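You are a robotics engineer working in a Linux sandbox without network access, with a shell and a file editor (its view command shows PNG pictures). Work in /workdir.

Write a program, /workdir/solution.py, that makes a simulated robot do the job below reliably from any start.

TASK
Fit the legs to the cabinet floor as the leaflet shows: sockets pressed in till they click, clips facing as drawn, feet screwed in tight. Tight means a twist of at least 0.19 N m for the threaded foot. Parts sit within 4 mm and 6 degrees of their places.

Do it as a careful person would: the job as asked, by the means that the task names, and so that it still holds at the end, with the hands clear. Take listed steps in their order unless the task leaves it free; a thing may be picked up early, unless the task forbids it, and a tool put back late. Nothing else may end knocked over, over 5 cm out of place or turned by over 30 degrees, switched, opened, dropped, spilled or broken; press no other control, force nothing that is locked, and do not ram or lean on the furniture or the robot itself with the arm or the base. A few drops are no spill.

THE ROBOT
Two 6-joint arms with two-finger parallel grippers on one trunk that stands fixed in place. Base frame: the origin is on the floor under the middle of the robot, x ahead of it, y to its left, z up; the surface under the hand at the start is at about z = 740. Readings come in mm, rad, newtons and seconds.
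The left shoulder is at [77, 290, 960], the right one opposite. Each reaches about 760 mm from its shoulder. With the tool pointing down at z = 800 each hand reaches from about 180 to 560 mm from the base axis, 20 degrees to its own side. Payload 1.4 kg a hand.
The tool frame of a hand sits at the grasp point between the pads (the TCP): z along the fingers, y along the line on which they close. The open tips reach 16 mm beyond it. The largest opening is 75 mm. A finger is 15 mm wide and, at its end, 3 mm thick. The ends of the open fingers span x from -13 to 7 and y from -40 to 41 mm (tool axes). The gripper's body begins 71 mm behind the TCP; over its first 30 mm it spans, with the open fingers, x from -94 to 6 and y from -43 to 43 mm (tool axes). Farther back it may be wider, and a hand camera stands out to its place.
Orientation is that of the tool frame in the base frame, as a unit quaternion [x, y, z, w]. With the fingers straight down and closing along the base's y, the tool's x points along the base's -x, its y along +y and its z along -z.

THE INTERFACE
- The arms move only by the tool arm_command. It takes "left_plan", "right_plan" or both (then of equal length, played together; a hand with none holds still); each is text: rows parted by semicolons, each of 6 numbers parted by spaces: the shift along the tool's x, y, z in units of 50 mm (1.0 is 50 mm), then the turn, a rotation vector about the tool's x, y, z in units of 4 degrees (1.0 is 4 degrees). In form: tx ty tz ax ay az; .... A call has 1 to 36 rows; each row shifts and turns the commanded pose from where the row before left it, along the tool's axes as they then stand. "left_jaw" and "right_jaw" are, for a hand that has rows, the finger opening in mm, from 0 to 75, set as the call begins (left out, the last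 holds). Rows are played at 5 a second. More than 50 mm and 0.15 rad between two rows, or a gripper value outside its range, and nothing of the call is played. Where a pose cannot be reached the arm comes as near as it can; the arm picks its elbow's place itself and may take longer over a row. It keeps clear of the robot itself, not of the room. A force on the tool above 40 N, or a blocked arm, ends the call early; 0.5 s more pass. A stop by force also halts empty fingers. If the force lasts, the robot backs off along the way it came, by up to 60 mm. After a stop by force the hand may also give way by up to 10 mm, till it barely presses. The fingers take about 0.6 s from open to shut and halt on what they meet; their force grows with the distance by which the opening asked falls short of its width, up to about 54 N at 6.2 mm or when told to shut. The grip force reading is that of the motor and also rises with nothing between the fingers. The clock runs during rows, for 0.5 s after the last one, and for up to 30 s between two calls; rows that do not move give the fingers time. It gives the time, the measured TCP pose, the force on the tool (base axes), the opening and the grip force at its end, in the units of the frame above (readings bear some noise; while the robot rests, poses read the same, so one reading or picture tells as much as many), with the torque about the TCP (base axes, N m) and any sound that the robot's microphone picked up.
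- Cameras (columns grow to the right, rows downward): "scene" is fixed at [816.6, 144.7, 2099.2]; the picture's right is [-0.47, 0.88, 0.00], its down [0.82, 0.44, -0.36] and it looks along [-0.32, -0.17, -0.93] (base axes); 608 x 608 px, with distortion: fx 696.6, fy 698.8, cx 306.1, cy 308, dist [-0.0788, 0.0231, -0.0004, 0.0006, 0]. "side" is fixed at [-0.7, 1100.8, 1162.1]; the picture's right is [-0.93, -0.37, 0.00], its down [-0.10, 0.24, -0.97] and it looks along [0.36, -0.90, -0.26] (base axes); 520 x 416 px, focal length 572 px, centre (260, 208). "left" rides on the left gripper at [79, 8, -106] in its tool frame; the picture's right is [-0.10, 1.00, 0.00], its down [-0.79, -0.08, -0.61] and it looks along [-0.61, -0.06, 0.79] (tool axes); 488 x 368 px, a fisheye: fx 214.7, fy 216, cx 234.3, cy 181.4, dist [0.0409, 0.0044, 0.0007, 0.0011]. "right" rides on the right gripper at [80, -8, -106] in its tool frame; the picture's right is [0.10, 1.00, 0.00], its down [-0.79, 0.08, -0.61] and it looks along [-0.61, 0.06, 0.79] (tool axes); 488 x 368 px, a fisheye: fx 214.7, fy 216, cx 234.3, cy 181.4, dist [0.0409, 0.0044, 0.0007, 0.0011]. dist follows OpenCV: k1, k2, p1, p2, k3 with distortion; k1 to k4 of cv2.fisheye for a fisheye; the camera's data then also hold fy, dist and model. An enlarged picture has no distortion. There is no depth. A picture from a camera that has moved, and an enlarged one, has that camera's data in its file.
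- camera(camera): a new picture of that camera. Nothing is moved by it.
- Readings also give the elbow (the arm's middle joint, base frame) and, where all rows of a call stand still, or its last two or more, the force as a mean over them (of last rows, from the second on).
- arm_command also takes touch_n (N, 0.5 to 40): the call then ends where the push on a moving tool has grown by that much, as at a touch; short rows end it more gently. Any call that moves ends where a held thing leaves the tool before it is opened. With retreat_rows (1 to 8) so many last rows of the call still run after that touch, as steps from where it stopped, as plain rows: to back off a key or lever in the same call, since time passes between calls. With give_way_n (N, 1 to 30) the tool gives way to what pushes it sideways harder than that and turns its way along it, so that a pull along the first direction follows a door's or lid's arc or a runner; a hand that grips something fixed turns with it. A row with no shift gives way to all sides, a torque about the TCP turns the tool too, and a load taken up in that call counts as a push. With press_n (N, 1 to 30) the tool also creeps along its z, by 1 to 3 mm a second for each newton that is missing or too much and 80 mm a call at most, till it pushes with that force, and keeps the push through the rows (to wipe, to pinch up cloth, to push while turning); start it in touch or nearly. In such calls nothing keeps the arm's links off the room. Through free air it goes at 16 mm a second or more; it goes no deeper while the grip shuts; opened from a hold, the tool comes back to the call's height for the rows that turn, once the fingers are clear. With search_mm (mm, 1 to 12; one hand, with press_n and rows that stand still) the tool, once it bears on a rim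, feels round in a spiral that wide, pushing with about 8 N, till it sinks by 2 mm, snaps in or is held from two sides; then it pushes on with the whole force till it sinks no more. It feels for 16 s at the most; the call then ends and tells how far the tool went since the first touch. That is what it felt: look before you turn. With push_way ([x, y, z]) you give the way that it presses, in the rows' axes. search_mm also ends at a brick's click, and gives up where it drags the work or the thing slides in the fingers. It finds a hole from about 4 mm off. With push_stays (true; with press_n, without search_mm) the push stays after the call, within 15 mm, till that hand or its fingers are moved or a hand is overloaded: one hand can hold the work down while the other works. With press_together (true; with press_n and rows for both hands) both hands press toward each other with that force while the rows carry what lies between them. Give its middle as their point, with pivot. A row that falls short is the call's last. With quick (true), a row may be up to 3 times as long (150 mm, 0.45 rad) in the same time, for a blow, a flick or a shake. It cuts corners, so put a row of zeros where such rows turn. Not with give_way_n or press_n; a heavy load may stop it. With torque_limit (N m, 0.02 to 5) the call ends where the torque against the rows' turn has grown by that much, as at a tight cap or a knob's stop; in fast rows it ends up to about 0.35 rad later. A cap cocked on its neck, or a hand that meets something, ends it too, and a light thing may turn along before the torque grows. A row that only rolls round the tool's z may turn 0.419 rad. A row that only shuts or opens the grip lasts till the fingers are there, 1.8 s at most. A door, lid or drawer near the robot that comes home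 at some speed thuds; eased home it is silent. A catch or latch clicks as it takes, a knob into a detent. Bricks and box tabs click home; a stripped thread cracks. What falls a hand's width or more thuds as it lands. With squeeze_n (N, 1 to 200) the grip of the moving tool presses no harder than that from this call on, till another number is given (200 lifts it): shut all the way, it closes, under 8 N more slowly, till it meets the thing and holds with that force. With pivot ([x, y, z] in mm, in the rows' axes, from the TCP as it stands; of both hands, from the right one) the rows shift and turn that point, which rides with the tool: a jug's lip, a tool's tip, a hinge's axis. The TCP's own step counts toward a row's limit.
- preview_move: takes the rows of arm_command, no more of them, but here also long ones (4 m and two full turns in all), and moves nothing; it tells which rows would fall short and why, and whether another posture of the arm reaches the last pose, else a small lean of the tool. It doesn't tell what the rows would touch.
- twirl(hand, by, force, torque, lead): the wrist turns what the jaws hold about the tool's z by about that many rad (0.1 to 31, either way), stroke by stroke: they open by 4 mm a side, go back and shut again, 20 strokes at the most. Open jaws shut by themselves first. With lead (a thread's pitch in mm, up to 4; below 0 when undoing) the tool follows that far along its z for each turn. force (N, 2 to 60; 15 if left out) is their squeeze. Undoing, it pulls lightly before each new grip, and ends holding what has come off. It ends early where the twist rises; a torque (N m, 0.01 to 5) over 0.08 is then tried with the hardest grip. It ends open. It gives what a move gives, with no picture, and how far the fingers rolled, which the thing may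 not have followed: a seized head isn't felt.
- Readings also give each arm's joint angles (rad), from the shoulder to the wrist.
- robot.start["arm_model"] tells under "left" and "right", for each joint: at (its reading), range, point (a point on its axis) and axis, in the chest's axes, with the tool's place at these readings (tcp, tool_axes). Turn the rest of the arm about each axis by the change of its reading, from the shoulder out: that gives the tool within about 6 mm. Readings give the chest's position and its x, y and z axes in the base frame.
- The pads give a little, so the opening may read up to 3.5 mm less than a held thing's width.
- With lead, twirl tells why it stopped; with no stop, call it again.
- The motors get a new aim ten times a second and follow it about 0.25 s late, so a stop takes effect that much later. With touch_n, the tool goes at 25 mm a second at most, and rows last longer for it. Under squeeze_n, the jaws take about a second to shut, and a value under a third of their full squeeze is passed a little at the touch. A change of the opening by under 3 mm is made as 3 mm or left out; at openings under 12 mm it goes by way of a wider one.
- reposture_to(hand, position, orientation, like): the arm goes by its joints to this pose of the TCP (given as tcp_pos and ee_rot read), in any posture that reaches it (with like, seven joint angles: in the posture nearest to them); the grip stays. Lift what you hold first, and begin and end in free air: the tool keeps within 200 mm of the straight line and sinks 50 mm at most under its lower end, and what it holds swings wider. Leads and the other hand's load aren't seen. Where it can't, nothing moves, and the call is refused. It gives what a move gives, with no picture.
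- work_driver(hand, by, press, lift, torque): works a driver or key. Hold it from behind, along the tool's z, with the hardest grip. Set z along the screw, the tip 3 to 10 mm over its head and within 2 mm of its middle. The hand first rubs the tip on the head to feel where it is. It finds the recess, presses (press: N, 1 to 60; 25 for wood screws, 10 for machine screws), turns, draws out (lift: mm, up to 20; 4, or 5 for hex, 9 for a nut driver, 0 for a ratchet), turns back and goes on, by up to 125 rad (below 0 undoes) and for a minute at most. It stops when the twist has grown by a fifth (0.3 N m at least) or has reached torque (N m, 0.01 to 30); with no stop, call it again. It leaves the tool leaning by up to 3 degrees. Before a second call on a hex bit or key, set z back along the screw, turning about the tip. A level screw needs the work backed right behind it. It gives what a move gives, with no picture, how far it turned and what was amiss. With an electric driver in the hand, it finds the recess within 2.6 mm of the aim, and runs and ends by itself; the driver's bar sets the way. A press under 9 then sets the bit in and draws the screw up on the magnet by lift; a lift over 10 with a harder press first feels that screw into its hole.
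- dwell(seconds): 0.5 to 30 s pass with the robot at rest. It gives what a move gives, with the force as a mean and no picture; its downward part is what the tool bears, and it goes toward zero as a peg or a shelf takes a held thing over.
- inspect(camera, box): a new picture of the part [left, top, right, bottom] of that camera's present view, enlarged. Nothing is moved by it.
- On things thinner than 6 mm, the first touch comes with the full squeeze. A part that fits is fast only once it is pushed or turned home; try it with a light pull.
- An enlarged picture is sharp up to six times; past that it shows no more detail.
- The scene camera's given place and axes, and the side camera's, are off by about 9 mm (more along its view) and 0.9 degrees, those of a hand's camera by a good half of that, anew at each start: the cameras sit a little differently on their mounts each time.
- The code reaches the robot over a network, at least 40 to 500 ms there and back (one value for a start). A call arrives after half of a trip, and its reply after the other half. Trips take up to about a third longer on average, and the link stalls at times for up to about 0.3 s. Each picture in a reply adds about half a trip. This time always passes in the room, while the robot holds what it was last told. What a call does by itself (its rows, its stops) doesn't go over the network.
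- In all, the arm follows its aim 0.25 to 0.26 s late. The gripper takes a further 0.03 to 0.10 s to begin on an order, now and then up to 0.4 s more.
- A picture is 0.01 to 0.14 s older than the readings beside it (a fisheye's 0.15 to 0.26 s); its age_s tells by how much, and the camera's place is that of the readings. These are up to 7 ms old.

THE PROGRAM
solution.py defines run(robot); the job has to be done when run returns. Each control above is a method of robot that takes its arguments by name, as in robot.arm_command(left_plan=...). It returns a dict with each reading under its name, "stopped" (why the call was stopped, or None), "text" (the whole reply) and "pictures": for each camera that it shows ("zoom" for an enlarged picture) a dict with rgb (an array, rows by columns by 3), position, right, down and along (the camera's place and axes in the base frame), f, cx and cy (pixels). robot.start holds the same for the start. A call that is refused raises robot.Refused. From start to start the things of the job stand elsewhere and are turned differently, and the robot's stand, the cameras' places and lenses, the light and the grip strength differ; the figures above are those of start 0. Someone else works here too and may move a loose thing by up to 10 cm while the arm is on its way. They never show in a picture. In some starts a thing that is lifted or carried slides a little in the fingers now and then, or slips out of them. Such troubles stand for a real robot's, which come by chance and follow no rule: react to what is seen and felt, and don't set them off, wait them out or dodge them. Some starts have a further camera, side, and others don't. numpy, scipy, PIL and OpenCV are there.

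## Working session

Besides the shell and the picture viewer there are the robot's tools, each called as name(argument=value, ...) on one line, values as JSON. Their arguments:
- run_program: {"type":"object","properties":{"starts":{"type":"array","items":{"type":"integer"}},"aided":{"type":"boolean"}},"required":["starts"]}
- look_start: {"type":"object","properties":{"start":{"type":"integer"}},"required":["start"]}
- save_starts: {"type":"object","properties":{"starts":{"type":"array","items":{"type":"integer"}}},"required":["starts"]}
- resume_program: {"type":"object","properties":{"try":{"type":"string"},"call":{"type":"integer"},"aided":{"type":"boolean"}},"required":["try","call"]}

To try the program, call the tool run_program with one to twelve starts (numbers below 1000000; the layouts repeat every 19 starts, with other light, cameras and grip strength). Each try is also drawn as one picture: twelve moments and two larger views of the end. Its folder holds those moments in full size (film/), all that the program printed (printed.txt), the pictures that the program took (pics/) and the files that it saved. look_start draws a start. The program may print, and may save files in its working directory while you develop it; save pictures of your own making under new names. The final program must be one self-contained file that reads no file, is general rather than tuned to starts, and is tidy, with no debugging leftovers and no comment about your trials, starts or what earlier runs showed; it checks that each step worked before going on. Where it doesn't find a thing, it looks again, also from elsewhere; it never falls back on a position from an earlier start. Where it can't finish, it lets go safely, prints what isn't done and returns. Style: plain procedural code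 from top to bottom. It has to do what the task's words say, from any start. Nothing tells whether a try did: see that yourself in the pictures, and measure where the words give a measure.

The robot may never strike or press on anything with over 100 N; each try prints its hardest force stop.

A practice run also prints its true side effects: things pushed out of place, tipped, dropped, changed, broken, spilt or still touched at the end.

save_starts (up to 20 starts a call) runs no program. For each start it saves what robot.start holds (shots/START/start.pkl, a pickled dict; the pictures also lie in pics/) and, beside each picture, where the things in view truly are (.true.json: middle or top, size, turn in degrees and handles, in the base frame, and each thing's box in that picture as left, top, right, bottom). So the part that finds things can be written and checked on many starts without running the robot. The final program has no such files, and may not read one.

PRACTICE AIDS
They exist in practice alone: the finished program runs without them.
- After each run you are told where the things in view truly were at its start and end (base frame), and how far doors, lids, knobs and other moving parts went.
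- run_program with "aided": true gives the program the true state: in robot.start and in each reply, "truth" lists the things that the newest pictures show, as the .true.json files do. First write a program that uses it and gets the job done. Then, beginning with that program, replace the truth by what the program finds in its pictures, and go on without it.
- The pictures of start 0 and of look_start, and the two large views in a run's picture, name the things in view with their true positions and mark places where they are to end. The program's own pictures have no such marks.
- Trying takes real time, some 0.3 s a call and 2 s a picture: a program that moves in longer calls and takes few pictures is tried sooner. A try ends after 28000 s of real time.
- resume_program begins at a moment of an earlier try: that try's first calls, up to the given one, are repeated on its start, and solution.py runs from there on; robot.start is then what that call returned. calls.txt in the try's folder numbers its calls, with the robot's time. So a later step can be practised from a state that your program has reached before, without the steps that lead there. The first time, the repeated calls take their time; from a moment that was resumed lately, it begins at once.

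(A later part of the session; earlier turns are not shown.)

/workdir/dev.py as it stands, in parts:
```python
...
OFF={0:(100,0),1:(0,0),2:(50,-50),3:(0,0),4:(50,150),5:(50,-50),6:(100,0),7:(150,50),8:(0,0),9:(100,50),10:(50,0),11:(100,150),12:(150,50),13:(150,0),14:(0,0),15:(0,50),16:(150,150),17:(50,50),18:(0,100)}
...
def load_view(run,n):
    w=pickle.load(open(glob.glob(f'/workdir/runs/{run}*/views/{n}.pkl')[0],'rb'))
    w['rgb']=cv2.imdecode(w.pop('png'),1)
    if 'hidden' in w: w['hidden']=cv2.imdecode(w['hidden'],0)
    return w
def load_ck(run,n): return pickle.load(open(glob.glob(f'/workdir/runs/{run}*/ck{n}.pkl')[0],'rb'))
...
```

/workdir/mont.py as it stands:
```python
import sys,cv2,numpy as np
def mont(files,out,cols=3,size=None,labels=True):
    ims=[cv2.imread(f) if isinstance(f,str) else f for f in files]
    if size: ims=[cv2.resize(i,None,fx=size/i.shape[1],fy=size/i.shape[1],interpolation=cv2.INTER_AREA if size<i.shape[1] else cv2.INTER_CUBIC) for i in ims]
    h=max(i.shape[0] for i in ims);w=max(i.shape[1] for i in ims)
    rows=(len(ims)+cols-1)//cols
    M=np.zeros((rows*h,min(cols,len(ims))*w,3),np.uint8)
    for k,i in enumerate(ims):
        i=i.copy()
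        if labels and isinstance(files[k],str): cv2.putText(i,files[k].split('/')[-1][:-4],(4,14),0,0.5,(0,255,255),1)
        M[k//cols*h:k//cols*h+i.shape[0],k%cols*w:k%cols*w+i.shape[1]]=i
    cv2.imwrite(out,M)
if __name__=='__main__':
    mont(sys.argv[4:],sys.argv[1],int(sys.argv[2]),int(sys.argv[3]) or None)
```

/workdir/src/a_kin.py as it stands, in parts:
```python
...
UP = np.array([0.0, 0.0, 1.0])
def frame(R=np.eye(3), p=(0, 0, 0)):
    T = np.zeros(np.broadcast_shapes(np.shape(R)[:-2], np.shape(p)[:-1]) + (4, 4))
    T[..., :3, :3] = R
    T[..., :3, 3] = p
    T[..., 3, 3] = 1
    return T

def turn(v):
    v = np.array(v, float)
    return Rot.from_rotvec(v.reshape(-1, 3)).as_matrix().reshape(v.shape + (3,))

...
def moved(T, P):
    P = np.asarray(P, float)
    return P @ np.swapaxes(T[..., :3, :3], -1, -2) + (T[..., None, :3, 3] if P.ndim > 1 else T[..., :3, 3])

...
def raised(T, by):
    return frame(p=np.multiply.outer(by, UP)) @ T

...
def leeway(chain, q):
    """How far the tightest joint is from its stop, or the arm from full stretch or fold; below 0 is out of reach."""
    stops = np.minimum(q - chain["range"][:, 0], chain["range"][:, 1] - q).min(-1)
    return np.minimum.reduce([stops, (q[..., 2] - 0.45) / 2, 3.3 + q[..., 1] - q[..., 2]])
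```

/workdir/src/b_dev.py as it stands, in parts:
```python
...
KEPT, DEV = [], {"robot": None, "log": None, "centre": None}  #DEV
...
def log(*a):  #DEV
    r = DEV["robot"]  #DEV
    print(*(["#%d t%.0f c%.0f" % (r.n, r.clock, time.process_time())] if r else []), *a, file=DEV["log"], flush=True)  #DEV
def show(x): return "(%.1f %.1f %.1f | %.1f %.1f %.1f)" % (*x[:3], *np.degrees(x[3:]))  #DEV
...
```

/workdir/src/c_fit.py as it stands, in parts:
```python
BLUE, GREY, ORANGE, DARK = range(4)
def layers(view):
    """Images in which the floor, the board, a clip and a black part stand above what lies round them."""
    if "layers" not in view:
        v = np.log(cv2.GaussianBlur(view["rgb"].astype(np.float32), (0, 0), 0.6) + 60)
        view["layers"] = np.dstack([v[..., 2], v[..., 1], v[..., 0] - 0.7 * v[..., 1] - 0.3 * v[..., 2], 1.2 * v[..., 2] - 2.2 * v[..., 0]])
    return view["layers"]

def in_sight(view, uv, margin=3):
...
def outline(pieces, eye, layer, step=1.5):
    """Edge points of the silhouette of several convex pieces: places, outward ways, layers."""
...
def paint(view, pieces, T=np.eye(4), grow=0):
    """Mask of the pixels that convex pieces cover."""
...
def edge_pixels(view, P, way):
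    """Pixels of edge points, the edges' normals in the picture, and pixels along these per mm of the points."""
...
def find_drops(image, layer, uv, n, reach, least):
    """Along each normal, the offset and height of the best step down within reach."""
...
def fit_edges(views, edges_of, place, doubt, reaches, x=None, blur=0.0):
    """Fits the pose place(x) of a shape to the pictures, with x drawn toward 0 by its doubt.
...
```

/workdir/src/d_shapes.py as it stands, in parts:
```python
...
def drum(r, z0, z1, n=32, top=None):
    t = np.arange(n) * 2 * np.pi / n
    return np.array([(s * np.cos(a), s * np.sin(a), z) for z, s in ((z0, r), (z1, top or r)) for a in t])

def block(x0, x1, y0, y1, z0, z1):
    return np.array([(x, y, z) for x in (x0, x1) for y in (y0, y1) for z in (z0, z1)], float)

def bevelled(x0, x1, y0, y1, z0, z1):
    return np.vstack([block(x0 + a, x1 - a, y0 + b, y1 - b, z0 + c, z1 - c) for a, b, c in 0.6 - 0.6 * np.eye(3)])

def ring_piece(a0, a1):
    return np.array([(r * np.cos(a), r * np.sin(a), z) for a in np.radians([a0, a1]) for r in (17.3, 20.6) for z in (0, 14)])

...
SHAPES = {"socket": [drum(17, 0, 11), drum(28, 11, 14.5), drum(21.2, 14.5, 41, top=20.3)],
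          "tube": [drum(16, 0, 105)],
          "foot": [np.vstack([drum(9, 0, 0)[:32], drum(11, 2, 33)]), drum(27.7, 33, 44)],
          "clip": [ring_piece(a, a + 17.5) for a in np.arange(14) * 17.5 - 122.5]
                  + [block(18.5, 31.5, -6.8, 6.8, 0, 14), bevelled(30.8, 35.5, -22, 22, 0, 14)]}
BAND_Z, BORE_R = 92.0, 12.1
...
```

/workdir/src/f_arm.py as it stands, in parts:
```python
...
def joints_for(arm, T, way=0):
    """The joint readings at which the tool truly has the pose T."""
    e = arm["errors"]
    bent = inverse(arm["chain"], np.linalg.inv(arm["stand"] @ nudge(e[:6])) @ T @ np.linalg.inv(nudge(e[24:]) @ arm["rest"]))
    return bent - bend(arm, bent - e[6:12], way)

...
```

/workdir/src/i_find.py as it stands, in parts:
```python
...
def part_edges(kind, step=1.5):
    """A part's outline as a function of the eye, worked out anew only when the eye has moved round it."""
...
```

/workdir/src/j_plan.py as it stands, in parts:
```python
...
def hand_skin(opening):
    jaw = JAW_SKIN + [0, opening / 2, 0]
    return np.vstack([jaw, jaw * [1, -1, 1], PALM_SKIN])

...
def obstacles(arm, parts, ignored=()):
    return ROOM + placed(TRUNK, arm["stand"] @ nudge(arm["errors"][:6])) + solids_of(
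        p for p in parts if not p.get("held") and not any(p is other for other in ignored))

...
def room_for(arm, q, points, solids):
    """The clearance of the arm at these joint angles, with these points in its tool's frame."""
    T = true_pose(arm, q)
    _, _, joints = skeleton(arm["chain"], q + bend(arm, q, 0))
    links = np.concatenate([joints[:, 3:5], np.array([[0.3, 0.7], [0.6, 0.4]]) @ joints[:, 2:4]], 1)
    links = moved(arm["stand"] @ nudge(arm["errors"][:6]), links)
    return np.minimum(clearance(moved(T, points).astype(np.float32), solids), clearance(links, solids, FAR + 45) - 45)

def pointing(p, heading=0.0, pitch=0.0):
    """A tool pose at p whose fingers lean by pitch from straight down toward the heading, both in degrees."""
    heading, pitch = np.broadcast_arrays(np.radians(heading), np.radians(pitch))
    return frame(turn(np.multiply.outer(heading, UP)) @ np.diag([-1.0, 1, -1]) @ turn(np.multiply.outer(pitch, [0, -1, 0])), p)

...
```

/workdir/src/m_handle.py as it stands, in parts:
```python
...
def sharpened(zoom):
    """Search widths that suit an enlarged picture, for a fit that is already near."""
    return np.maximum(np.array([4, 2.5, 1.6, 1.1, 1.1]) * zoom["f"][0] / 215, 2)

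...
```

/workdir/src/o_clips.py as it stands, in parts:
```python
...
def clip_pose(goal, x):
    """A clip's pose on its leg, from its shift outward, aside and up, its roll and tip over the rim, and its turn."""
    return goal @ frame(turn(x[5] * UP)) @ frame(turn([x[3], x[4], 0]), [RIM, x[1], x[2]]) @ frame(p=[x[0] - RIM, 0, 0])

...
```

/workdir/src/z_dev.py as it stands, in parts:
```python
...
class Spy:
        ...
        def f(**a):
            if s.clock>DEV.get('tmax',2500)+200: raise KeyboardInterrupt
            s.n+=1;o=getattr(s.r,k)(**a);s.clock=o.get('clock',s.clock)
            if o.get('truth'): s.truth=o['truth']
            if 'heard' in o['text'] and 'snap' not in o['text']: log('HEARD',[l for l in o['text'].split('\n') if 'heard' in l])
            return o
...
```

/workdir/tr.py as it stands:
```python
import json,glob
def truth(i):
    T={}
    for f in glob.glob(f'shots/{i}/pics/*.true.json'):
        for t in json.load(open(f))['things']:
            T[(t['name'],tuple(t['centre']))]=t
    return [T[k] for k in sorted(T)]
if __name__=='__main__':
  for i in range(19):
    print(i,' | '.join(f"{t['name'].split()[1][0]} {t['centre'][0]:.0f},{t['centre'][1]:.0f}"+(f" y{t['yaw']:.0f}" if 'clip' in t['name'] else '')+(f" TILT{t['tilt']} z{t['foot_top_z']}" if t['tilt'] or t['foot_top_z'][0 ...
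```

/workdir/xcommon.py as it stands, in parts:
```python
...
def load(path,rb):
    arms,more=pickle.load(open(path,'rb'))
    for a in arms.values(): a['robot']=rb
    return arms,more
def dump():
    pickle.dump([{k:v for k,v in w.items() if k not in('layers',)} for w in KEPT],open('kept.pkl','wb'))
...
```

```bash
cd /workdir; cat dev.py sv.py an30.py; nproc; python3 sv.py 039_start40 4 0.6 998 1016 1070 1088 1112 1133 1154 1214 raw
```

```text
import glob,pickle,json,time
for f in sorted(glob.glob('/workdir/src/[a-w]_*.py')): exec(compile(open(f).read(),f,'exec'))
from tr import truth
from mont import mont
from scipy.optimize import least_squares
np.set_printoptions(suppress=True,precision=2,linewidth=200)
OFF={0:(100,0),1:(0,0),2:(50,-50),3:(0,0),4:(50,150),5:(50,-50),6:(100,0),7:(150,50),8:(0,0),9:(100,50),10:(50,0),11:(100,150),12:(150,50),13:(150,0),14:(0,0),15:(0,50),16:(150,150),17:(50,50),18:(0,100)}
def centre(i): return np.array([335+OFF[i%19][0],-105+OFF[i%19][1],0.])
ALL=[(x,y) for x in(-85,85) for y in(-160,160)]
def draw_fit(v,k=1):
    im=cv2.resize(v['rgb'][...,::-1],None,fx=k,fy=k,interpolation=cv2.INTER_CUBIC).copy()
    ok,uv,n,off,hgt,good=v['fit']
    for p,g in zip(uv,good): cv2.circle(im,tuple(np.round((p+0.5)*k-0.5).astype(int)),1,(0,255,0) if g else (0,0,255),-1)
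    return im
def draw_fit(v,k=1,gamma=1):
    im=cv2.resize((255*(v['rgb'][...,::-1]/255.)**gamma).astype(np.uint8),None,fx=k,fy=k,interpolation=cv2.INTER_CUBIC).copy()
    if 'hidden' in v:
        im[cv2.resize(v['hidden'],im.shape[1::-1],interpolation=0)>0,0]=110
    if 'fit' in v:
        uv,n,off,hgt=v['fit']
        for p,g in zip(uv,(hgt>0)&(abs(off)<1.2)):
            x,y=np.round((p+0.5)*k-0.5).astype(int);im[y:y+2,x:x+2]=(0,255,0) if g else (0,0,255)
    return im
def tool_of(r,h): return frame(Rot.from_quat(r[h+'_ee_rot']).as_matrix(),r[h+'_tcp_pos'])
SETS=[96,97,98,99,100,102,103,104,107,108,112,113]
HEIGHT={'socket':41,'tube':105,'foot':44,'clip':14}
def true_part(t,c):
    kind=next(k for k in SHAPES if k in t['name']);p=np.array(t['centre'])-c
    a=np.radians(t['yaw']-90)
    if kind=='clip': p=p-12*np.array([np.cos(a),np.sin(a),0])
    return {'kind':kind,'T':frame(turn(a*UP),[p[0],p[1],t['foot_top_z'][0]]),'tilt':t['tilt'],'centre':np.array(t['centre'])-c}
def survey_data(i):
    V,tr,S,arms=pickle.load(open(glob.glob(f'/workdir/runs/*_start{i}/survey.pkl')[-1],'rb'))
    given=V['scene']['T'];m=locate(V['scene'],HOLES,np.r_[[10]*3,[0.016]*3],0.03)
    for n in('zl','zr','zm'): V[n]['T']=V['scene']['T']@np.linalg.inv(given)@V[n]['T']
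    return V,[true_part(t,centre(i)) for t in truth(i%19)],S,arms,m
def load_view(run,n):
    w=pickle.load(open(glob.glob(f'/workdir/runs/{run}*/views/{n}.pkl')[0],'rb'))
    w['rgb']=cv2.imdecode(w.pop('png'),1)
    if 'hidden' in w: w['hidden']=cv2.imdecode(w['hidden'],0)
    return w
def load_ck(run,n): return pickle.load(open(glob.glob(f'/workdir/runs/{run}*/ck{n}.pkl')[0],'rb'))
def draw_parts(v,parts,k=1,gamma=0.8):
    v=dict(v);v.pop('fit',0);im=draw_fit(v,k,gamma)
    for p in parts:
        P=outline([moved(p['T'],V) for V in SHAPES[p['kind']]],v['T'][:3,3],0,2)[0]
        P=P[(P-v['T'][:3,3])@v['T'][:3,2]>0]
        for x,y in np.round((project(v,P)+0.5)*k-0.5).astype(int):
            if 0<=x<im.shape[1] and 0<=y<im.shape[0]: im[y,x]=(0,255,0)
    return im
def tile(ims,cols,out='/workdir/v/m.png'):
    h,w=max(i.shape[0] for i in ims),max(i.shape[1] for i in ims);rows=-(-len(ims)//cols)
    M=np.zeros((rows*h,cols*w,3),np.uint8)
    for k,i in enumerate(ims): M[k//cols*h:k//cols*h+i.shape[0],k%cols*w:k%cols*w+i.shape[1]]=i
    cv2.imwrite(out,M)
# sv.py run cols scale n n n ... [ckN] : montage of kept views (with parts of checkpoint N, else with last fit)
from dev import *
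import sys
run,cols,k=sys.argv[1],int(sys.argv[2]),float(sys.argv[3]);ns=[a for a in sys.argv[4:] if a.isdigit()];ck=[a[2:] for a in sys.argv[4:] if a.startswith('ck')]
ims=[]
for n in ns:
    v=load_view(run,n)
    if 'raw' in sys.argv: v.pop('fit',0);v.pop('hidden',0)
    im=draw_parts(v,load_ck(run,ck[0])[1],k) if ck else draw_fit(v,k,0.8)
    cv2.putText(im,n,(4,16),0,0.6,(0,255,255),2);ims.append(im)
tile(ims,cols)
from dev import *
import re
L=open('runs/036_start40/log.txt').read()
cks={}
for f in glob.glob('runs/036_start40/ck*.pkl'): cks[int(f.split('ck')[-1][:-4])]=f
for m in re.finditer(r'VIEWS (\d+) \((.*?)\) ([\d.]+)',L):
    n=int(m[1]);hole=tuple(map(float,m[2].split(',')));z=float(m[3])
    arms,parts,_,_=pickle.load(open(cks[min(k for k in cks if k>n)],'rb'))
    clip=[p for p in parts if p.get('hole')==hole and p['kind']=='clip' and p['T'][2,3]==z][0];goal=clip['T']
    view,zoom=load_view('036',n),load_view('036',n+1)
    leg = drum(16.5, goal[2, 3] + HEIGHT["clip"], MOUTH["clip"]) + [*clip["hole"], 0]
    view, zoom = (dict(v, hidden=v["hidden"] | paint(v, [leg], grow=2)) for v in hiding([view, zoom], [p for p in but(parts, clip) if p["kind"] in ("clip", "foot")]))
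    edges, place = part_edges("clip", 1.0), lambda x: goal @ frame(turn(x[5] * UP)) @ frame(turn([x[3],x[4],0]),[20.3,x[1],x[2]]) @ frame(p=[x[0]-20.3,0,0])
    eye=moved(np.linalg.inv(goal),view['T'][:3,3]);out=''
    for o, tip in ((0, 0.06), (2, 0.22)):
        d=[3, 2, 1.5, 0.03, 0.5, 3]
        x = fit_edges([view], edges, place, d, (6, 4, 3, 2), [0, 0, 0, 0, tip, 0], 0.5)[0]
        x,a,b,H=fit_edges([zoom], edges, place, d, sharpened(zoom)[1:], x, 0.7)
        out+=' %s %d/%d sd%.1f'%(show(x),a,b,np.degrees(np.linalg.inv(H)[4,4]**.5))
    print(n,eye.round(),out, re.search(r'LEG end (.*?) t\(',L[m.end():])[1][-22:])
    cv2.imwrite('v/z%d.png'%n,draw_fit(zoom,1,0.8))
2
```

View /workdir/v/m.png

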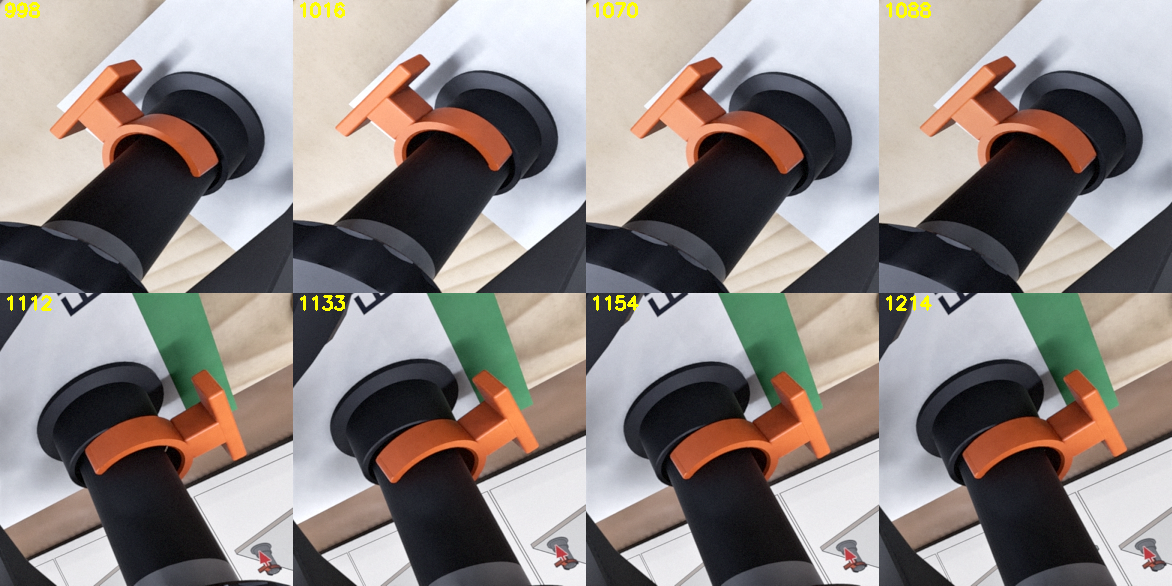

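```bash
cd /workdir; python3 sv.py 039_start40 3 1.0 998 1016 1088 1112 1133 1214
```

```text
(no output)
```

View /workdir/v/m.png

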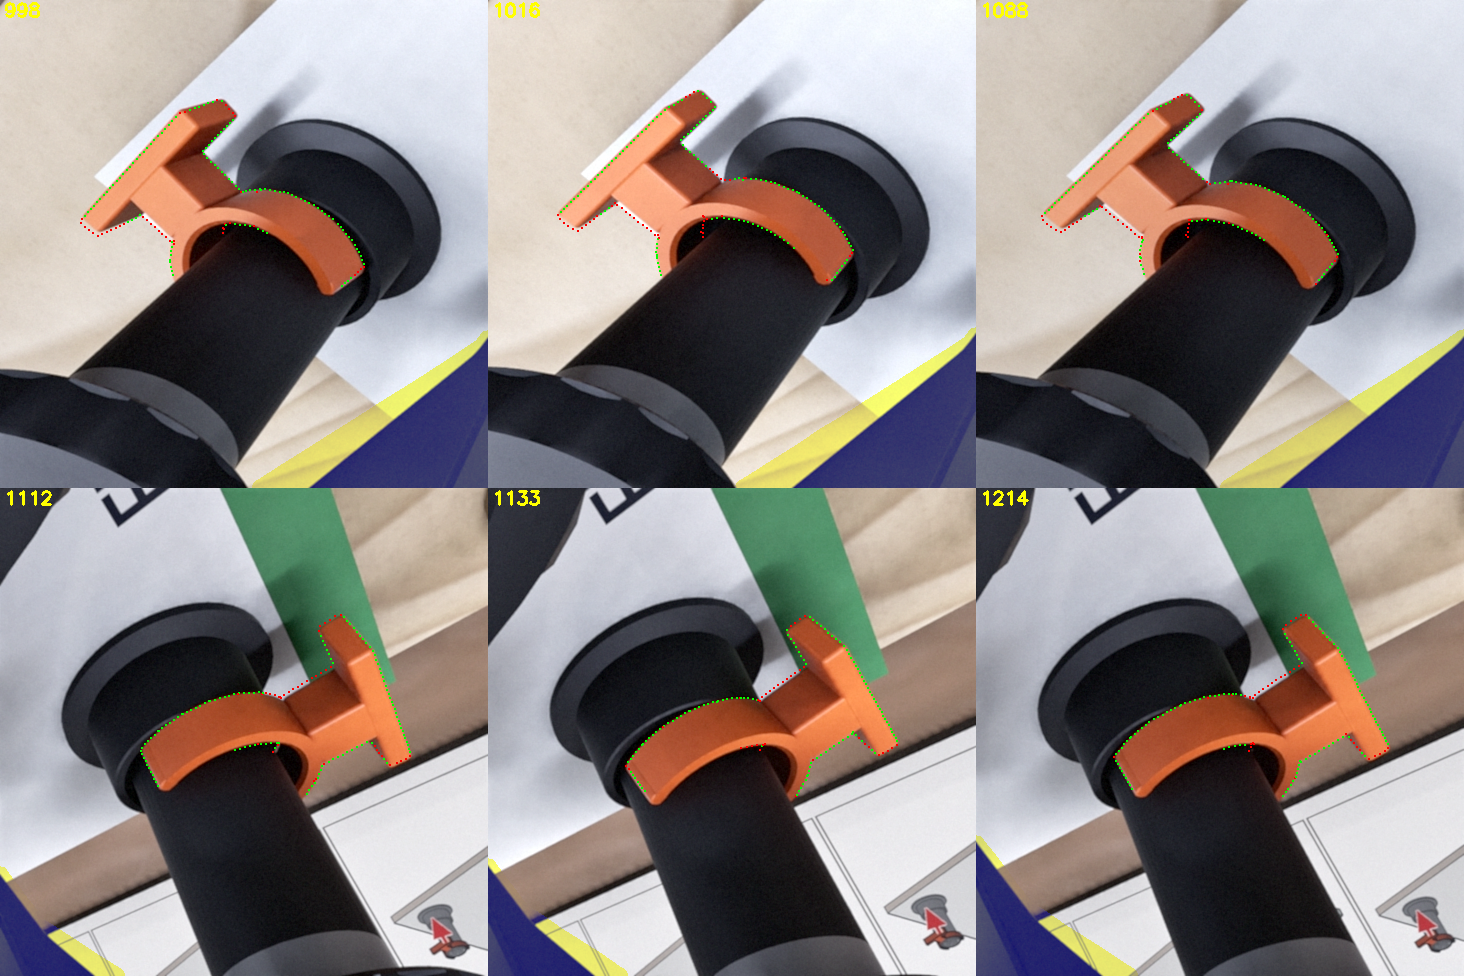

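```bash
cd /workdir; python3 -c "
from tr import truth
for i in (0,5,14):
  for t in truth(i):
    if 'clip' in t['name']: print(t)
" | head -5; grep -c CLIP runs/03[789]*/log.txt; grep -h -E "CLIP|LEG seen" runs/038*/log.txt | cut -c1-150 | head -40
```

```text
{'name': 'kickboard clip', 'centre': [291.0, 235.0, 759.0], 'size': [44.0, 46.0, 14.0], 'yaw': 98.0, 'tilt': 0, 'foot_top_z': [752.0, 766.0], 'box': [291, 62, 325, 102]}
{'name': 'kickboard clip', 'centre': [302.0, -465.0, 759.0], 'size': [44.0, 46.0, 14.0], 'yaw': -92.0, 'tilt': 0, 'foot_top_z': [752.0, 766.0], 'box': [-16, 118, 3, 143]}
{'name': 'kickboard clip', 'centre': [385.0, -466.0, 759.0], 'size': [44.0, 46.0, 14.0], 'yaw': -84.0, 'tilt': 0, 'foot_top_z': [752.0, 766.0], 'box': [-1, 147, 18, 169]}
{'name': 'kickboard clip', 'centre': [397.0, 316.0, 759.0], 'size': [44.0, 46.0, 14.0], 'yaw': 53.0, 'tilt': 0, 'foot_top_z': [752.0, 766.0], 'box': [325, 128, 361, 164]}
{'name': 'kickboard clip', 'centre': [252.0, -515.0, 759.0], 'size': [44.0, 46.0, 14.0], 'yaw': -92.0, 'tilt': 0, 'foot_top_z': [752.0, 766.0]}
runs/037_start40/log.txt:1
runs/038_start40/log.txt:13
runs/039_start40/log.txt:14
#785 t1423 c5   CLIP 785 (-0.4 0.2 0.0 | 2.0 12.1 -145.1) 98 125
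#786 t1423 c5    LEG seen c(8 -11 z796 t14 y34) t(0 0 z774 t0 y47) f(0 0 z849 t0 y65)
#813 t1489 c6   CLIP 813 (2.8 -0.7 0.2 | -1.6 6.5 -76.1) 91 107
#814 t1489 c6    LEG seen c(15 3 z797 t9 y104) t(0 0 z774 t0 y65) f(0 0 z849 t0 y83)
#835 t1532 c8   CLIP 835 (-0.4 -0.4 0.1 | 1.0 14.1 -28.2) 124 151
#836 t1532 c8    LEG seen c(7 12 z796 t15 y152) t(0 0 z774 t0 y87) f(0 0 z849 t0 y105)
#856 t1571 c10   CLIP 856 (1.3 2.1 1.2 | 0.6 5.9 -1.5) 114 176
#857 t1571 c10    LEG seen c(0 15 z798 t7 y179) t(-1 0 z774 t0 y91) f(-1 0 z849 t0 y109)
#877 t1604 c11   CLIP 877 (1.3 1.4 2.2 | 0.9 6.3 -1.4) 119 167
#878 t1604 c11    LEG seen c(1 15 z798 t7 y179) t(1 0 z774 t0 y92) f(1 0 z849 t0 y110)
#899 t1639 c12   CLIP 899 (0.5 0.7 1.8 | 0.6 8.5 -1.6) 115 161
#900 t1639 c12    LEG seen c(1 14 z797 t9 y179) t(1 0 z774 t0 y94) f(1 0 z849 t0 y112)
#918 t1668 c13   CLIP 918 (-0.4 0.9 2.5 | 0.8 2.8 3.0) 113 150
#919 t1668 c13    LEG seen c(0 13 z799 t3 y-176) t(1 0 z774 t0 y95) f(1 0 z849 t0 y113)
#922 t1672 c14   CLIP 922 (-0.5 -1.3 0.4 | -0.5 11.2 -49.5) 83 109
#925 t1678 c14   CLIP 925 (0.8 -1.9 0.9 | -0.8 -0.2 -31.2) 144 173
#926 t1678 c14    LEG seen c(7 11 z800 t0 y149) c(-9 11 z810 t13 y-139) t(0 1 z774 t0 y51) f(0 1 z849 t0 y-163)
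#934 t1697 c16   CLIP 934 (0.8 1.1 1.7 | 3.1 11.4 -110.8) 164 224
#937 t1702 c16   CLIP 937 (0.3 0.9 -0.5 | 0.4 9.9 -110.3) 138 179
#938 t1702 c16    LEG seen c(5 14 z796 t16 y160) t(0 1 z774 t0 y95) f(0 1 z849 t0 y113)
#956 t1734 c17   CLIP 956 (0.2 1.0 -1.0 | 1.6 7.0 -48.4) 126 156
#957 t1734 c17    LEG seen c(-9 10 z796 t13 y-139) t(0 0 z774 t0 y97) f(0 0 z849 t0 y115)
#975 t1766 c18   CLIP 975 (1.9 -1.3 2.7 | -0.9 2.2 0.8) 148 188
#976 t1766 c18    LEG seen c(-15 0 z798 t6 y-89) t(1 0 z774 t0 y97) f(0 0 z849 t0 y115)
```

```bash
cd /workdir; cat > an34.py <<'E'
from dev import *
import re
from scipy.spatial import cKDTree
D=[]
goals={}
for run in ('038','039'):
    L=open(f'runs/{run}_start40/log.txt').read()
    for m in re.finditer(r'CLIP (\d+) \((.*?) \| (.*?)\)',L):
        n=int(m[1]);x=np.r_[[float(a) for a in m[2].split()],np.radians([float(a) for a in m[3].split()])]
        t=re.search(r'LEG seen (.*)',L[m.end():])
        if n in(922,925,934,1095): continue
        hole,head=((85,160),90) if (run=='038' and n<920) or (run=='039' and n>1090) else ((-85,-160),180)
        c=re.search(r'c\((\S+) (\S+) z(\d+) t(\d+) y(\S+)\)',t[1]);c=[int(a) for a in c.groups()]
        v=load_view(run,n);goal=frame(turn(np.radians(head)*UP),[*hole,800])
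        leg=[drum(17,814,879)+[*hole,0],drum(29,880,893)+[*hole,0]]
        D.append(dict(n=n,v=v,x=x,goal=goal,hole=hole,c=c,leg=leg))
for d in D:
    v=d['v'];T=frame(p=[*d['hole'],759])
    w=dict(v,hidden=v['hidden']|paint(v,d['leg']+[drum(17,795,816)+[*d['hole'],0]],grow=3)|paint(v,SHAPES['clip'],clip_pose(d['goal'],d['x']),8))
    def edges(eye):
        P,way,l=outline(SHAPES['socket'][1:],eye,DARK,1.0);return P,way,l
    x,a,b,H=fit_edges([w],edges,lambda x:frame(p=x)@T,[1.5]*3,sharpened(v),None,0.5)
    print(d['n'],x.round(2),a,b,'%.1f'%DEV['swell'],v['f'][0].round())
    v['T']=frame(p=-x)@v['T'];d['x'][:3]-=x@(d['goal']@frame(turn(d['x'][5]*UP)))[:3,:3]
    v['hidden']=v['hidden']|paint(v,d['leg'],grow=2)
pickle.dump(D,open('v/clipD.pkl','wb'))
E
python3 an34.py
```

```text
785 [ 0.26  0.14 -0.06] 117 117 -0.1 598.0
813 [1.17 0.2  0.21] 111 111 -0.0 1036.0
835 [ 0.56 -0.04  0.09] 118 118 -0.1 774.0
856 [-0.35 -0.63  0.24] 108 113 -0.1 432.0
877 [-0.14 -0.42  0.33] 109 114 -0.1 436.0
899 [ 0.26 -0.25  0.34] 111 113 -0.2 441.0
918 [ 0.14 -0.25  0.16] 109 113 -0.2 430.0
937 [0.   0.27 0.11] 101 103 0.0 458.0
956 [0.33 0.34 0.27] 110 112 0.1 468.0
975 [-0.11  0.67  0.37] 105 105 0.2 608.0
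980 [-0.15  0.7   0.42] 116 117 0.2 723.0
998 [-0.    0.8   0.45] 117 117 0.2 736.0
1016 [-0.    0.69  0.29] 117 117 0.2 748.0
1034 [-0.    0.42  0.28] 116 117 0.1 743.0
1052 [0.05 0.57 0.42] 118 118 0.2 735.0
1070 [-0.13  0.42  0.31] 117 117 0.1 729.0
1088 [-0.16  0.26  0.37] 117 117 0.1 742.0
1112 [ 0.25 -0.08  0.08] 118 118 -0.1 714.0
1133 [ 0.1  -0.29  0.02] 123 124 -0.1 726.0
1154 [ 0.3  -0.17 -0.01] 120 121 -0.2 715.0
1175 [ 0.4  -0.14  0.22] 119 119 -0.1 735.0
1196 [ 0.32 -0.31  0.12] 120 121 -0.1 721.0
1214 [ 0.45 -0.2   0.14] 119 119 -0.1 732.0
```

```bash
cd /workdir; cat > an35.py <<'E'
from dev import *
from scipy.spatial import cKDTree
from scipy.sparse import lil_matrix
D=pickle.load(open('v/clipD.pkl','rb'))
def bev(x0,x1,y0,y1,z0,z1,e): return np.vstack([block(x0+a,x1-a,y0+b,y1-b,z0+c,z1-c) for a,b,c in e-e*np.eye(3)])
def shape(p):
    ri,ro,half,nk,x0,x1,w,e,e2=p
    sec=[(ri,e),(ri+e,0),(ro-e,0),(ro,e),(ro,14-e),(ro-e,14),(ri+e,14),(ri,14-e)]
    A=np.radians(np.linspace(-half,half,15))
    return [np.array([(r*np.cos(a),r*np.sin(a),z) for a in ab for r,z in sec]) for ab in zip(A,A[1:])]+[bev(17.5,x0+2,-nk,nk,0,14,e2),bev(x0,x1,-w,w,0,14,e2)]
p=np.array([17.3,20.6,122.5,6.5,30.8,35.5,22,0.3,0.6])
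X=np.array([d['x'] for d in D])
def outl(d,p,x,step):
    v=d['v'];T=clip_pose(d['goal'],x)
    P,way,l=outline(shape(p),moved(np.linalg.inv(T),v['T'][:3,3]),ORANGE,step)
    uv,n,G=edge_pixels(v,moved(T,P),way@T[:3,:3].T);return uv,n,l,G
for rnd in range(4):
    E=[]
    for d,x in zip(D,X):
        v=d['v'];uv,n,l,G=outl(d,p,x,0.7);ok=in_sight(v,uv);k=v['f'][0]/215
        off,h=find_drops(layers(v),l[ok],uv[ok],n[ok],1.6*k if rnd<2 else 1.0*k,0.06)
        E.append(((uv[ok]+off[:,None]*n[ok])[h>0],np.linalg.norm(G[ok],axis=1)[h>0]))
    def res1(i,p,x):
        uv,n,_,_=outl(D[i],p,x,0.5);u,g=E[i];j=cKDTree(uv).query(u)[1]
        return np.sum((u-uv[j])*n[j],1)/g
    for it in range(2):
        H=np.zeros((9+6*len(D),)*2);b=np.zeros(len(H));tot=[]
        for i,x in enumerate(X):
            r=res1(i,p,x);hp=[.2,.2,1,.2,.2,.2,.2,.1,.1];hx=[.2,.2,.2,.01,.01,.01]
            J=np.array([(res1(i,p+e,x)-r)/e.sum() for e in np.diag(hp)]+[(res1(i,p,x+e)-r)/e.sum() for e in np.diag(hx)]).T
            w=np.maximum(0,1-(r/0.9)**2)**2/0.3**2*(np.abs(J[:,[0,1,3,4,5,6,9,10,11]]).max(1)<1.3)
            idx=np.r_[:9,9+6*i:15+6*i];H[np.ix_(idx,idx)]+=J.T@(J*w[:,None]);b[idx]-=J.T@(w*r);tot.append(r)
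            for k,(m,s) in {0:(0,3),1:(0,2),2:(0,0.15),3:(0,0.03),4:(np.radians(D[i]['c'][3]),0.006)}.items():
                H[9+6*i+k,9+6*i+k]+=1/s**2;b[9+6*i+k]+=(m-x[k])/s**2
        H+=np.diag(np.r_[1/np.array([.5,.5,3,.5,.5,.5,.5,.2,.2])**2,np.ones(6*len(D))])
        dlt=np.linalg.solve(H,b);p=p+dlt[:9];p[7:]=np.clip(p[7:],0.02,1.5);X=X+dlt[9:].reshape(-1,6)
    tot=np.concatenate(tot);print(p.round(2),np.median(abs(tot)).round(3),(abs(tot)<0.4).mean().round(2))
for d,x in zip(D,X): print(d['n'],show(x),d['c'],moved(clip_pose(d['goal'],x),[12,0,7])[:2].round(1)-d['hole'])
pickle.dump((p,X),open('v/clipP.pkl','wb'))
E
time python3 an35.py
```

```text
[ 17.01  20.95 122.39   6.69  31.28  35.87  21.73   0.16   0.64] 0.103 0.93
[ 16.74  20.99 122.36   6.77  31.41  35.98  21.72   0.19   0.72] 0.087 0.95
[ 16.6   20.98 122.55   6.81  31.45  36.    21.7    0.23   0.75] 0.083 0.97
[ 16.48  20.97 122.78   6.85  31.43  35.99  21.68   0.26   0.79] 0.079 0.97
785 (-0.6 0.3 0.0 | 1.9 13.4 -146.0) [8, -11, 796, 14, 34] [  7.5 -10.9]
813 (1.1 -0.8 -0.1 | -2.7 8.7 -76.9) [15, 3, 797, 9, 104] [13.9  2.8]
835 (-1.2 0.2 0.2 | 0.1 15.1 -28.6) [7, 12, 796, 15, 152] [ 6.1 11.4]
856 (1.4 1.4 0.3 | 0.7 7.1 -1.8) [0, 15, 798, 7, 179] [-0.8 14.3]
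877 (1.3 -0.0 0.2 | 0.4 7.2 -1.6) [1, 15, 798, 7, 179] [ 0.5 14.2]
899 (0.3 -0.2 0.1 | 0.1 9.4 -1.7) [1, 14, 797, 9, 179] [ 0.6 13.5]
918 (-0.7 -0.9 0.2 | 0.3 3.0 3.4) [0, 13, 799, 3, -176] [ 0.2 11.7]
937 (-0.9 0.0 -0.1 | 0.6 14.8 -110.1) [5, 14, 796, 16, 160] [ 4.6 12.4]
956 (-0.9 0.7 -0.1 | 2.9 12.3 -47.7) [-9, 10, 796, 13, -139] [-8.8  9.3]
975 (1.3 -0.0 0.0 | 0.2 5.4 1.2) [-15, 0, 798, 6, -89] [-14.   -0.3]
980 (1.1 0.2 -0.0 | 1.6 6.9 1.6) [-15, -1, 797, 10, -88] [-14.   -0.4]
998 (0.6 0.2 -0.1 | 0.2 9.6 2.5) [-15, -1, 797, 10, -88] [-13.9  -0.8]
1016 (3.2 0.4 -0.2 | 1.4 1.6 1.2) [-16, 0, 799, 2, -89] [-15.4  -0.5]
1034 (3.2 -0.2 -0.2 | 1.5 1.9 1.7) [-16, 0, 799, 2, -89] [-15.4  -0.1]
1052 (0.0 1.6 -0.2 | 1.7 2.3 2.2) [-13, -2, 799, 3, -88] [-12.3  -1.9]
1070 (2.3 0.4 -0.1 | 0.7 5.7 2.4) [-16, -1, 798, 6, -88] [-15.  -1.]
1088 (2.7 0.6 -0.2 | 1.3 3.5 0.4) [-16, 0, 799, 4, -90] [-15.1  -0.6]
1112 (3.3 -0.0 0.2 | -0.8 1.9 0.1) [0, 16, 799, 2, -180] [-0.1 15.6]
1133 (1.0 -0.3 0.2 | -0.3 8.9 3.3) [0, 15, 797, 9, -177] [-0.5 14.2]
1154 (2.0 -0.5 -0.1 | -1.3 6.6 0.8) [0, 16, 798, 7, -179] [ 0.1 14.9]
1175 (2.7 -0.7 0.2 | -0.7 2.8 1.3) [0, 16, 799, 3, -179] [ 0.2 15.1]
1196 (2.6 -0.4 0.2 | -1.0 4.7 1.4) [0, 16, 798, 5, -178] [-0.1 15.2]
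1214 (2.5 -0.4 0.2 | -0.9 4.8 2.3) [0, 16, 798, 5, -178] [-0.3 15.1]
real	0m22.171s
user	0m21.924s
sys	0m0.160s
```

```bash
cd /workdir; cp -r src src_old_ctx8; python3 - <<'E'
s=open('src/d_shapes.py').read()
s=s.replace("for a, b, c in 0.6 - 0.6 * np.eye(3)])","for a, b, c in 0.8 - 0.8 * np.eye(3)])")
s=s.replace("for r in (17.3, 20.6) for z in (0, 14)])","for r in (16.7, 20.9) for z in (0.1, 13.9)])")
s=s.replace("[block(18.5, 31.5, -6.8, 6.8, 0, 14), bevelled(30.8, 35.5, -22, 22, 0, 14)]}","[bevelled(17.5, 33.5, -6.9, 6.9, 0, 14), bevelled(31.4, 36, -21.7, 21.7, 0, 14)]}")
open('src/d_shapes.py','w').write(s)
E
cat > an36.py <<'E'
from dev import *
D=pickle.load(open('v/clipD.pkl','rb'))
for sz in (1.5,0.25):
  e=[]
  for d in D:
    v=d['v'];goal=d['goal'];edges=part_edges('clip',1.0)
    fits=[fit_edges([v],edges,lambda x:clip_pose(goal,x),[3,2,sz,0.03,0.5,3],sharpened(v)[1:],[o,0,0,0,t,d['x'][5]],0.7) for o,t in((2.7,.04),(-1,.22))]
    x,a,b,H=max(fits,key=lambda f:f[1]**1.5/(f[2]+20))
    e.append(np.degrees(x[4])-d['c'][3])
    if sz<1: print(d['n'],show(x),a,b,d['c'][3:])
  print(sz,np.round(e,1))
E
python3 an36.py
```

```text
1.5 [-1.  -1.7  0.4  0.2 -0.   0.9  1.3 -2.4 -2.1 -1.4 -5.3 -1.1 -1.  -0.6 -1.6 -0.9 -1.1  0.4 -0.1 -0.5 -0.1 -0.3 -0.3]
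785 (-0.7 0.2 0.0 | 1.1 13.0 -146.0) 102 119 [14, 34]
813 (1.2 -0.5 -0.0 | -1.1 7.5 -77.0) 82 93 [9, 104]
835 (-1.2 0.0 0.0 | 0.0 15.4 -28.8) 139 146 [15, 152]
856 (1.3 0.9 -0.0 | 0.1 7.2 -1.7) 129 165 [7, 179]
877 (1.3 -0.3 0.0 | 0.5 7.0 -1.6) 128 159 [7, 179]
899 (0.2 -0.3 0.1 | -0.2 9.7 -1.7) 121 150 [9, 179]
918 (-1.1 -0.7 0.1 | 0.6 4.4 2.9) 121 151 [3, -176]
937 (-0.8 -0.0 -0.1 | 0.2 14.1 -110.3) 154 168 [16, 160]
956 (-0.9 0.6 -0.1 | 2.6 11.9 -47.8) 128 137 [13, -139]
975 (1.3 0.1 0.0 | 0.0 4.6 0.9) 164 174 [6, -89]
980 (1.3 0.3 -0.1 | 0.3 4.8 0.9) 149 155 [10, -88]
998 (0.7 0.2 -0.0 | -0.3 8.9 2.3) 144 151 [10, -88]
1016 (3.3 0.2 -0.0 | 0.8 1.1 1.0) 160 169 [2, -89]
1034 (3.2 -0.3 -0.0 | 1.0 1.4 1.5) 160 170 [2, -89]
1052 (0.1 1.5 -0.0 | 0.5 1.4 1.8) 134 140 [3, -88]
1070 (2.4 0.4 -0.1 | 0.3 5.2 2.1) 146 156 [6, -88]
1088 (2.7 0.5 -0.0 | 0.7 3.0 0.2) 160 165 [4, -90]
1112 (3.3 -0.2 0.1 | -0.7 2.2 0.1) 140 155 [2, -180]
1133 (0.9 -0.4 0.1 | 0.3 9.4 3.3) 129 145 [9, -177]
1154 (2.0 -0.4 0.1 | -0.8 6.5 1.2) 133 148 [7, -179]
1175 (2.6 -0.9 0.1 | -0.9 3.2 1.2) 136 150 [3, -179]
1196 (2.6 -0.5 0.1 | -0.7 4.8 1.5) 138 152 [5, -178]
1214 (2.5 -0.5 0.1 | -0.6 4.9 2.2) 136 152 [5, -178]
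0.25 [-1.  -1.5  0.4  0.2 -0.   0.7  1.4 -1.9 -1.1 -1.4 -5.2 -1.1 -0.9 -0.6 -1.6 -0.8 -1.   0.2  0.4 -0.5  0.2 -0.2 -0.1]
```

```bash
cd /workdir; cat an33.py t6.py
```

```text
from dev import *
arms0,parts,_,_=load_ck('034_start40',494)
for p in parts:
    p['goal']=p['T']
    if p['kind']=='foot': p['T']=raised(p['T'],-13)
for lay in [(0,0),(50,-50),(150,150)]:
    arms=[dict(a,errors=a['errors']*0,rest=np.eye(4),stand=frame(p=[-335-lay[0],105-lay[1],0])) for a in arms0]
    for clip in sorted([p for p in parts if p['kind']=='clip'],key=lambda p:JOB.index(p['step']) if 0 else (p['hole'],p['T'][2,3])):
        out=[];t=time.time()
        for yaw in (10,-10,-30,-60,-100):
            clip['lie']=np.r_[-1,0,0,0,0.23*(clip['hole']!=HOLES[2] or clip['goal'][2,3]>805),np.radians(yaw)];clip['T']=clip_pose(clip['goal'],clip['lie'])
            try: arm,w,poses=plan_turn(arms,parts,clip);out.append('%s%s%d/%d'%(arm['hand'][0],'EF'[w<10],len(poses),int(abs(np.radians(yaw))/.17)+3))
            except RuntimeError: out.append('--')
        clip['T']=clip['goal'];print(lay,clip['hole'],clip['goal'][2,3],*out,'%.0fs'%(time.time()-t))
from dev import *
import sys
class R: pass
JOB=[('socket',h,759,0,25) for h in HOLES]+[('tube',h,774,0,40) for h in HOLES]+[('clip',HOLES[0],800,90,92),('clip',HOLES[2],800,90,92),('clip',HOLES[2],814,180,80),('clip',HOLES[3],800,180,92)]+[('foot',h,861,0,32) for h in HOLES]
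print({k:len(g) for k,g in GRIPS.items()},len(hand_skin(50)))
for i in [int(a) for a in sys.argv[1:]]:
    rb=R();rb.start=pickle.load(open(f'shots/{i}/start.pkl','rb'));S=frame(p=-centre(i))
    arms=[make_arm(rb,h,S) for h in('left','right')]
    parts=[true_part(t,centre(i)) for t in truth(i)]
    if any(p['tilt']>2 for p in parts):
        n=next(k for k in SETS+[0] if k%19==i or k==0)
        if n:
            import os
            if not os.path.exists(f'/tmp/f{n}.pkl'):
                V=survey_data(n)[0];pickle.dump(find_parts([v for k,v in V.items() if k!='scene'],[]),open(f'/tmp/f{n}.pkl','wb'))
            F=pickle.load(open(f'/tmp/f{n}.pkl','rb'))
        for p in parts:
            if p['tilt']>2: p['T']=min(F,key=lambda f:np.linalg.norm(middle(f)-p['centre']))['T'] if n else resting('foot',(0,180),0,*p['centre'][:2])
            if p['tilt']==90 and p['T'][0,2]<0: p['T']=p['T']@frame(turn([0,np.pi,0]),[0,0,105])
    out=[];t0=time.time();import io,contextlib
    for kind,hole,z,yaw,rise in JOB:
        goal=frame(turn(np.radians(yaw)*UP),[*hole,z]);leg=[p for p in parts if p.get('hole')==hole]
        for n in range(4):
            with contextlib.redirect_stdout(io.StringIO()) as f: m=plan_move(arms,parts,[p for p in parts if p['kind']==kind and 'hole' not in p],goal,rise,leg)
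            if m is None: out.append(kind[0]+'-NONE');break
            arm,part,tool,g,st=m
            out.append('%s%s%.0f/%s'%(kind[0],arm['hand'][0].upper(),np.degrees(np.arccos(min(1,-tool[2,2]))),f.getvalue().split()[1][:-2])+('>' if st is not None else ''))
            if st is None: part.update(T=goal,hole=hole);break
            part['T']=st
    print(i,'%.0fs'%(time.time()-t0),' '.join(out),flush=True)
```

```bash
cd /workdir; cat > an37.py <<'E'
from dev import *
import sys
arms0,parts,_,_=load_ck('034_start40',494)
for p in parts:
    p['goal']=p['T']
    if p['kind']=='foot': p['T']=raised(p['T'],-13)
E_=[(pointing([34,0,8],h,p)@frame(p=[0,0,-9]),44) for h in(0,180) for p in range(-70,71,5)]
F_=[(frame(turn([0,r,0]),[33.7,s*14,5])@pointing([0,0,0],90*s*w,-p*w)@frame(p=[0,0,-11]),4.7) for s in(-1,1) for w in(-1,1) for p in np.arange(15,76,2.5) for r in(0,-0.07,-0.14)]
def best(arms,clip,G,open_by):
    b=(-99,'')
    for arm in arms:
        solids=obstacles(arm,parts,[clip])
        poses=clip['T']@np.array([g[0] for g in G])
        Q=joints_for(arm,poses[:,None]@frame(p=np.multiply.outer([0,-15,-35],UP)))
        ok=np.flatnonzero(leeway(arm['chain'],Q).min(1)>0.04)
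        if len(ok):
            room=room_for(arm,Q[ok].reshape(-1,6),hand_skin(G[0][1]+open_by),solids).reshape(-1,3).min(1)
            b=max(b,(room.max(),arm['hand'][0]))
    return b
clips=sorted([p for p in parts if p['kind']=='clip'],key=lambda p:(p['hole'],p['T'][2,3]))
yaws=(0,-20,-45,-70,-100,-140,180,120,60,25)
print(yaws)
for lay in sorted(set(OFF.values())):
    arms=[dict(a,errors=a['errors']*0,rest=np.eye(4),stand=frame(p=[-335-lay[0],105-lay[1],0])) for a in arms0]
    row=[]
    for clip in clips:
        out=[]
        for yaw in yaws:
            clip['T']=clip_pose(clip['goal'],np.r_[3,0,0,0,0,np.radians(yaw)])
            e,f=best(arms,clip,E_,12),best(arms,clip,F_,10)
            out.append('%s/%s'%tuple(('%d'%min(x[0],9) if x[0]>0 else '-') for x in(e,f)))
        clip['T']=clip['goal'];row.append(' '.join(out))
    print('%9s'%(lay,),' | '.join(row),flush=True)
E
time python3 an37.py
```

```text
(0, -20, -45, -70, -100, -140, 180, 120, 60, 25)
   (0, 0) -/3 -/9 3/9 6/9 9/1 9/9 3/9 9/0 3/9 -/9 | 9/1 9/0 9/9 -/9 4/9 9/7 9/2 -/9 -/9 -/9 | 3/2 5/3 5/0 5/0 7/- 9/9 8/9 9/0 6/9 3/9 | 9/- 9/9 9/9 4/9 -/9 9/9 9/- 9/9 9/9 9/0
  (0, 50) -/3 -/9 3/9 6/9 9/1 9/9 3/9 9/0 2/9 -/9 | 9/1 9/0 9/9 -/9 4/9 9/6 9/2 -/9 -/9 -/9 | 6/2 5/3 5/0 5/0 7/- 9/9 8/9 9/0 6/9 6/9 | 9/- 9/9 9/9 9/9 4/9 4/9 9/- 9/9 9/9 9/2
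 (0, 100) -/3 -/9 3/9 6/9 9/1 9/9 3/9 9/1 -/9 -/9 | 9/1 9/0 9/9 -/9 4/9 9/6 9/2 -/8 -/9 -/9 | 6/2 3/2 1/0 5/0 7/- 9/9 8/9 9/0 6/9 6/9 | 9/- 9/9 9/9 9/9 4/9 9/9 9/- 9/9 9/9 9/2
(50, -50) -/9 -/9 4/9 9/9 9/1 9/9 3/9 9/3 9/9 -/9 | 9/1 9/0 9/9 -/9 4/9 9/8 9/2 2/9 2/9 2/9 | 9/9 5/3 6/0 8/0 7/- 9/9 8/9 9/3 9/9 8/9 | 9/- 9/9 3/9 -/9 -/9 -/9 9/- 9/9 9/9 9/0
  (50, 0) -/9 -/9 4/9 9/9 9/1 9/9 3/9 9/0 9/9 -/9 | 9/1 9/0 9/9 -/9 4/9 9/8 9/2 2/9 2/9 2/9 | 9/9 5/8 6/0 8/0 7/- 9/9 8/9 9/3 9/9 8/9 | 9/- 9/9 4/9 -/9 -/9 -/9 9/- 9/9 9/9 9/0
 (50, 50) -/9 -/9 4/9 9/9 9/1 9/9 3/9 9/0 9/9 -/9 | 9/1 9/0 9/9 -/9 4/9 9/8 9/2 2/9 2/9 2/9 | 9/9 5/8 6/0 8/0 7/- 9/9 8/9 9/3 9/9 8/9 | 9/- 9/9 9/9 -/7 -/9 -/9 9/- 9/9 9/9 9/-
(50, 150) 4/9 3/9 4/9 9/8 9/1 9/9 3/9 9/3 7/9 2/9 | 9/1 9/0 9/9 -/9 4/9 9/8 9/2 2/8 -/9 3/9 | 6/9 5/8 6/0 8/0 7/- 9/9 8/9 9/3 9/8 8/9 | 9/- 9/9 9/9 4/9 -/9 4/9 9/- 9/9 9/9 9/-
 (100, 0) -/9 1/9 9/9 9/9 9/1 9/9 3/9 9/0 9/9 4/9 | 9/4 9/9 9/9 -/9 4/9 9/9 9/2 5/9 5/9 3/9 | 9/9 6/9 9/9 8/7 7/0 8/9 8/9 9/9 9/9 9/9 | 9/- -/9 3/9 -/7 -/9 -/9 9/- 9/9 9/9 9/-
(100, 50) 7/9 1/9 9/9 9/8 9/1 9/9 3/9 9/0 9/9 4/9 | 9/4 9/9 9/8 -/9 4/9 9/9 9/4 5/9 5/9 3/9 | 9/9 6/9 9/9 8/7 7/0 8/9 8/9 9/9 9/7 9/9 | 9/- 9/9 3/9 -/7 -/9 -/9 9/- 9/9 9/9 9/-
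(100, 150) 9/9 9/9 9/9 9/9 9/9 9/9 3/9 9/5 9/9 9/9 | 9/1 9/0 9/9 -/9 4/9 9/9 9/4 5/9 1/9 3/9 | 9/9 5/9 9/9 8/0 7/- 8/5 8/9 9/9 9/2 9/9 | 9/- 9/9 -/9 -/9 -/9 -/9 9/- 9/9 9/9 9/-
 (150, 0) 7/9 7/9 9/9 9/5 9/9 9/9 3/9 9/9 9/9 8/9 | 9/5 9/9 9/9 -/9 -/9 9/9 9/5 5/9 5/9 3/5 | 9/9 7/9 9/9 8/8 7/0 7/9 4/9 9/9 9/9 9/9 | 9/- -/9 3/9 -/7 -/8 -/9 9/- 9/9 9/8 9/-
(150, 50) 9/9 7/9 9/9 9/5 9/9 9/9 3/9 9/9 9/9 8/9 | 9/5 9/9 9/9 -/9 4/9 4/9 9/5 5/9 5/9 3/8 | 9/9 7/9 9/9 8/8 7/0 7/0 5/9 9/9 9/9 9/9 | 9/- -/9 3/9 -/7 -/8 -/9 9/- 9/9 9/9 9/-
(150, 150) 7/9 9/9 9/9 9/9 9/9 4/9 3/9 9/9 9/9 8/9 | 9/5 9/7 9/9 -/9 4/9 9/9 9/5 5/9 5/9 3/8 | 9/9 7/9 9/9 8/5 7/- 7/0 8/9 9/9 9/9 9/9 | 9/- -/9 -/9 -/9 -/- -/8 0/- 9/9 9/9 9/-
real	0m59.576s
user	1m56.345s
sys	0m0.821s
```

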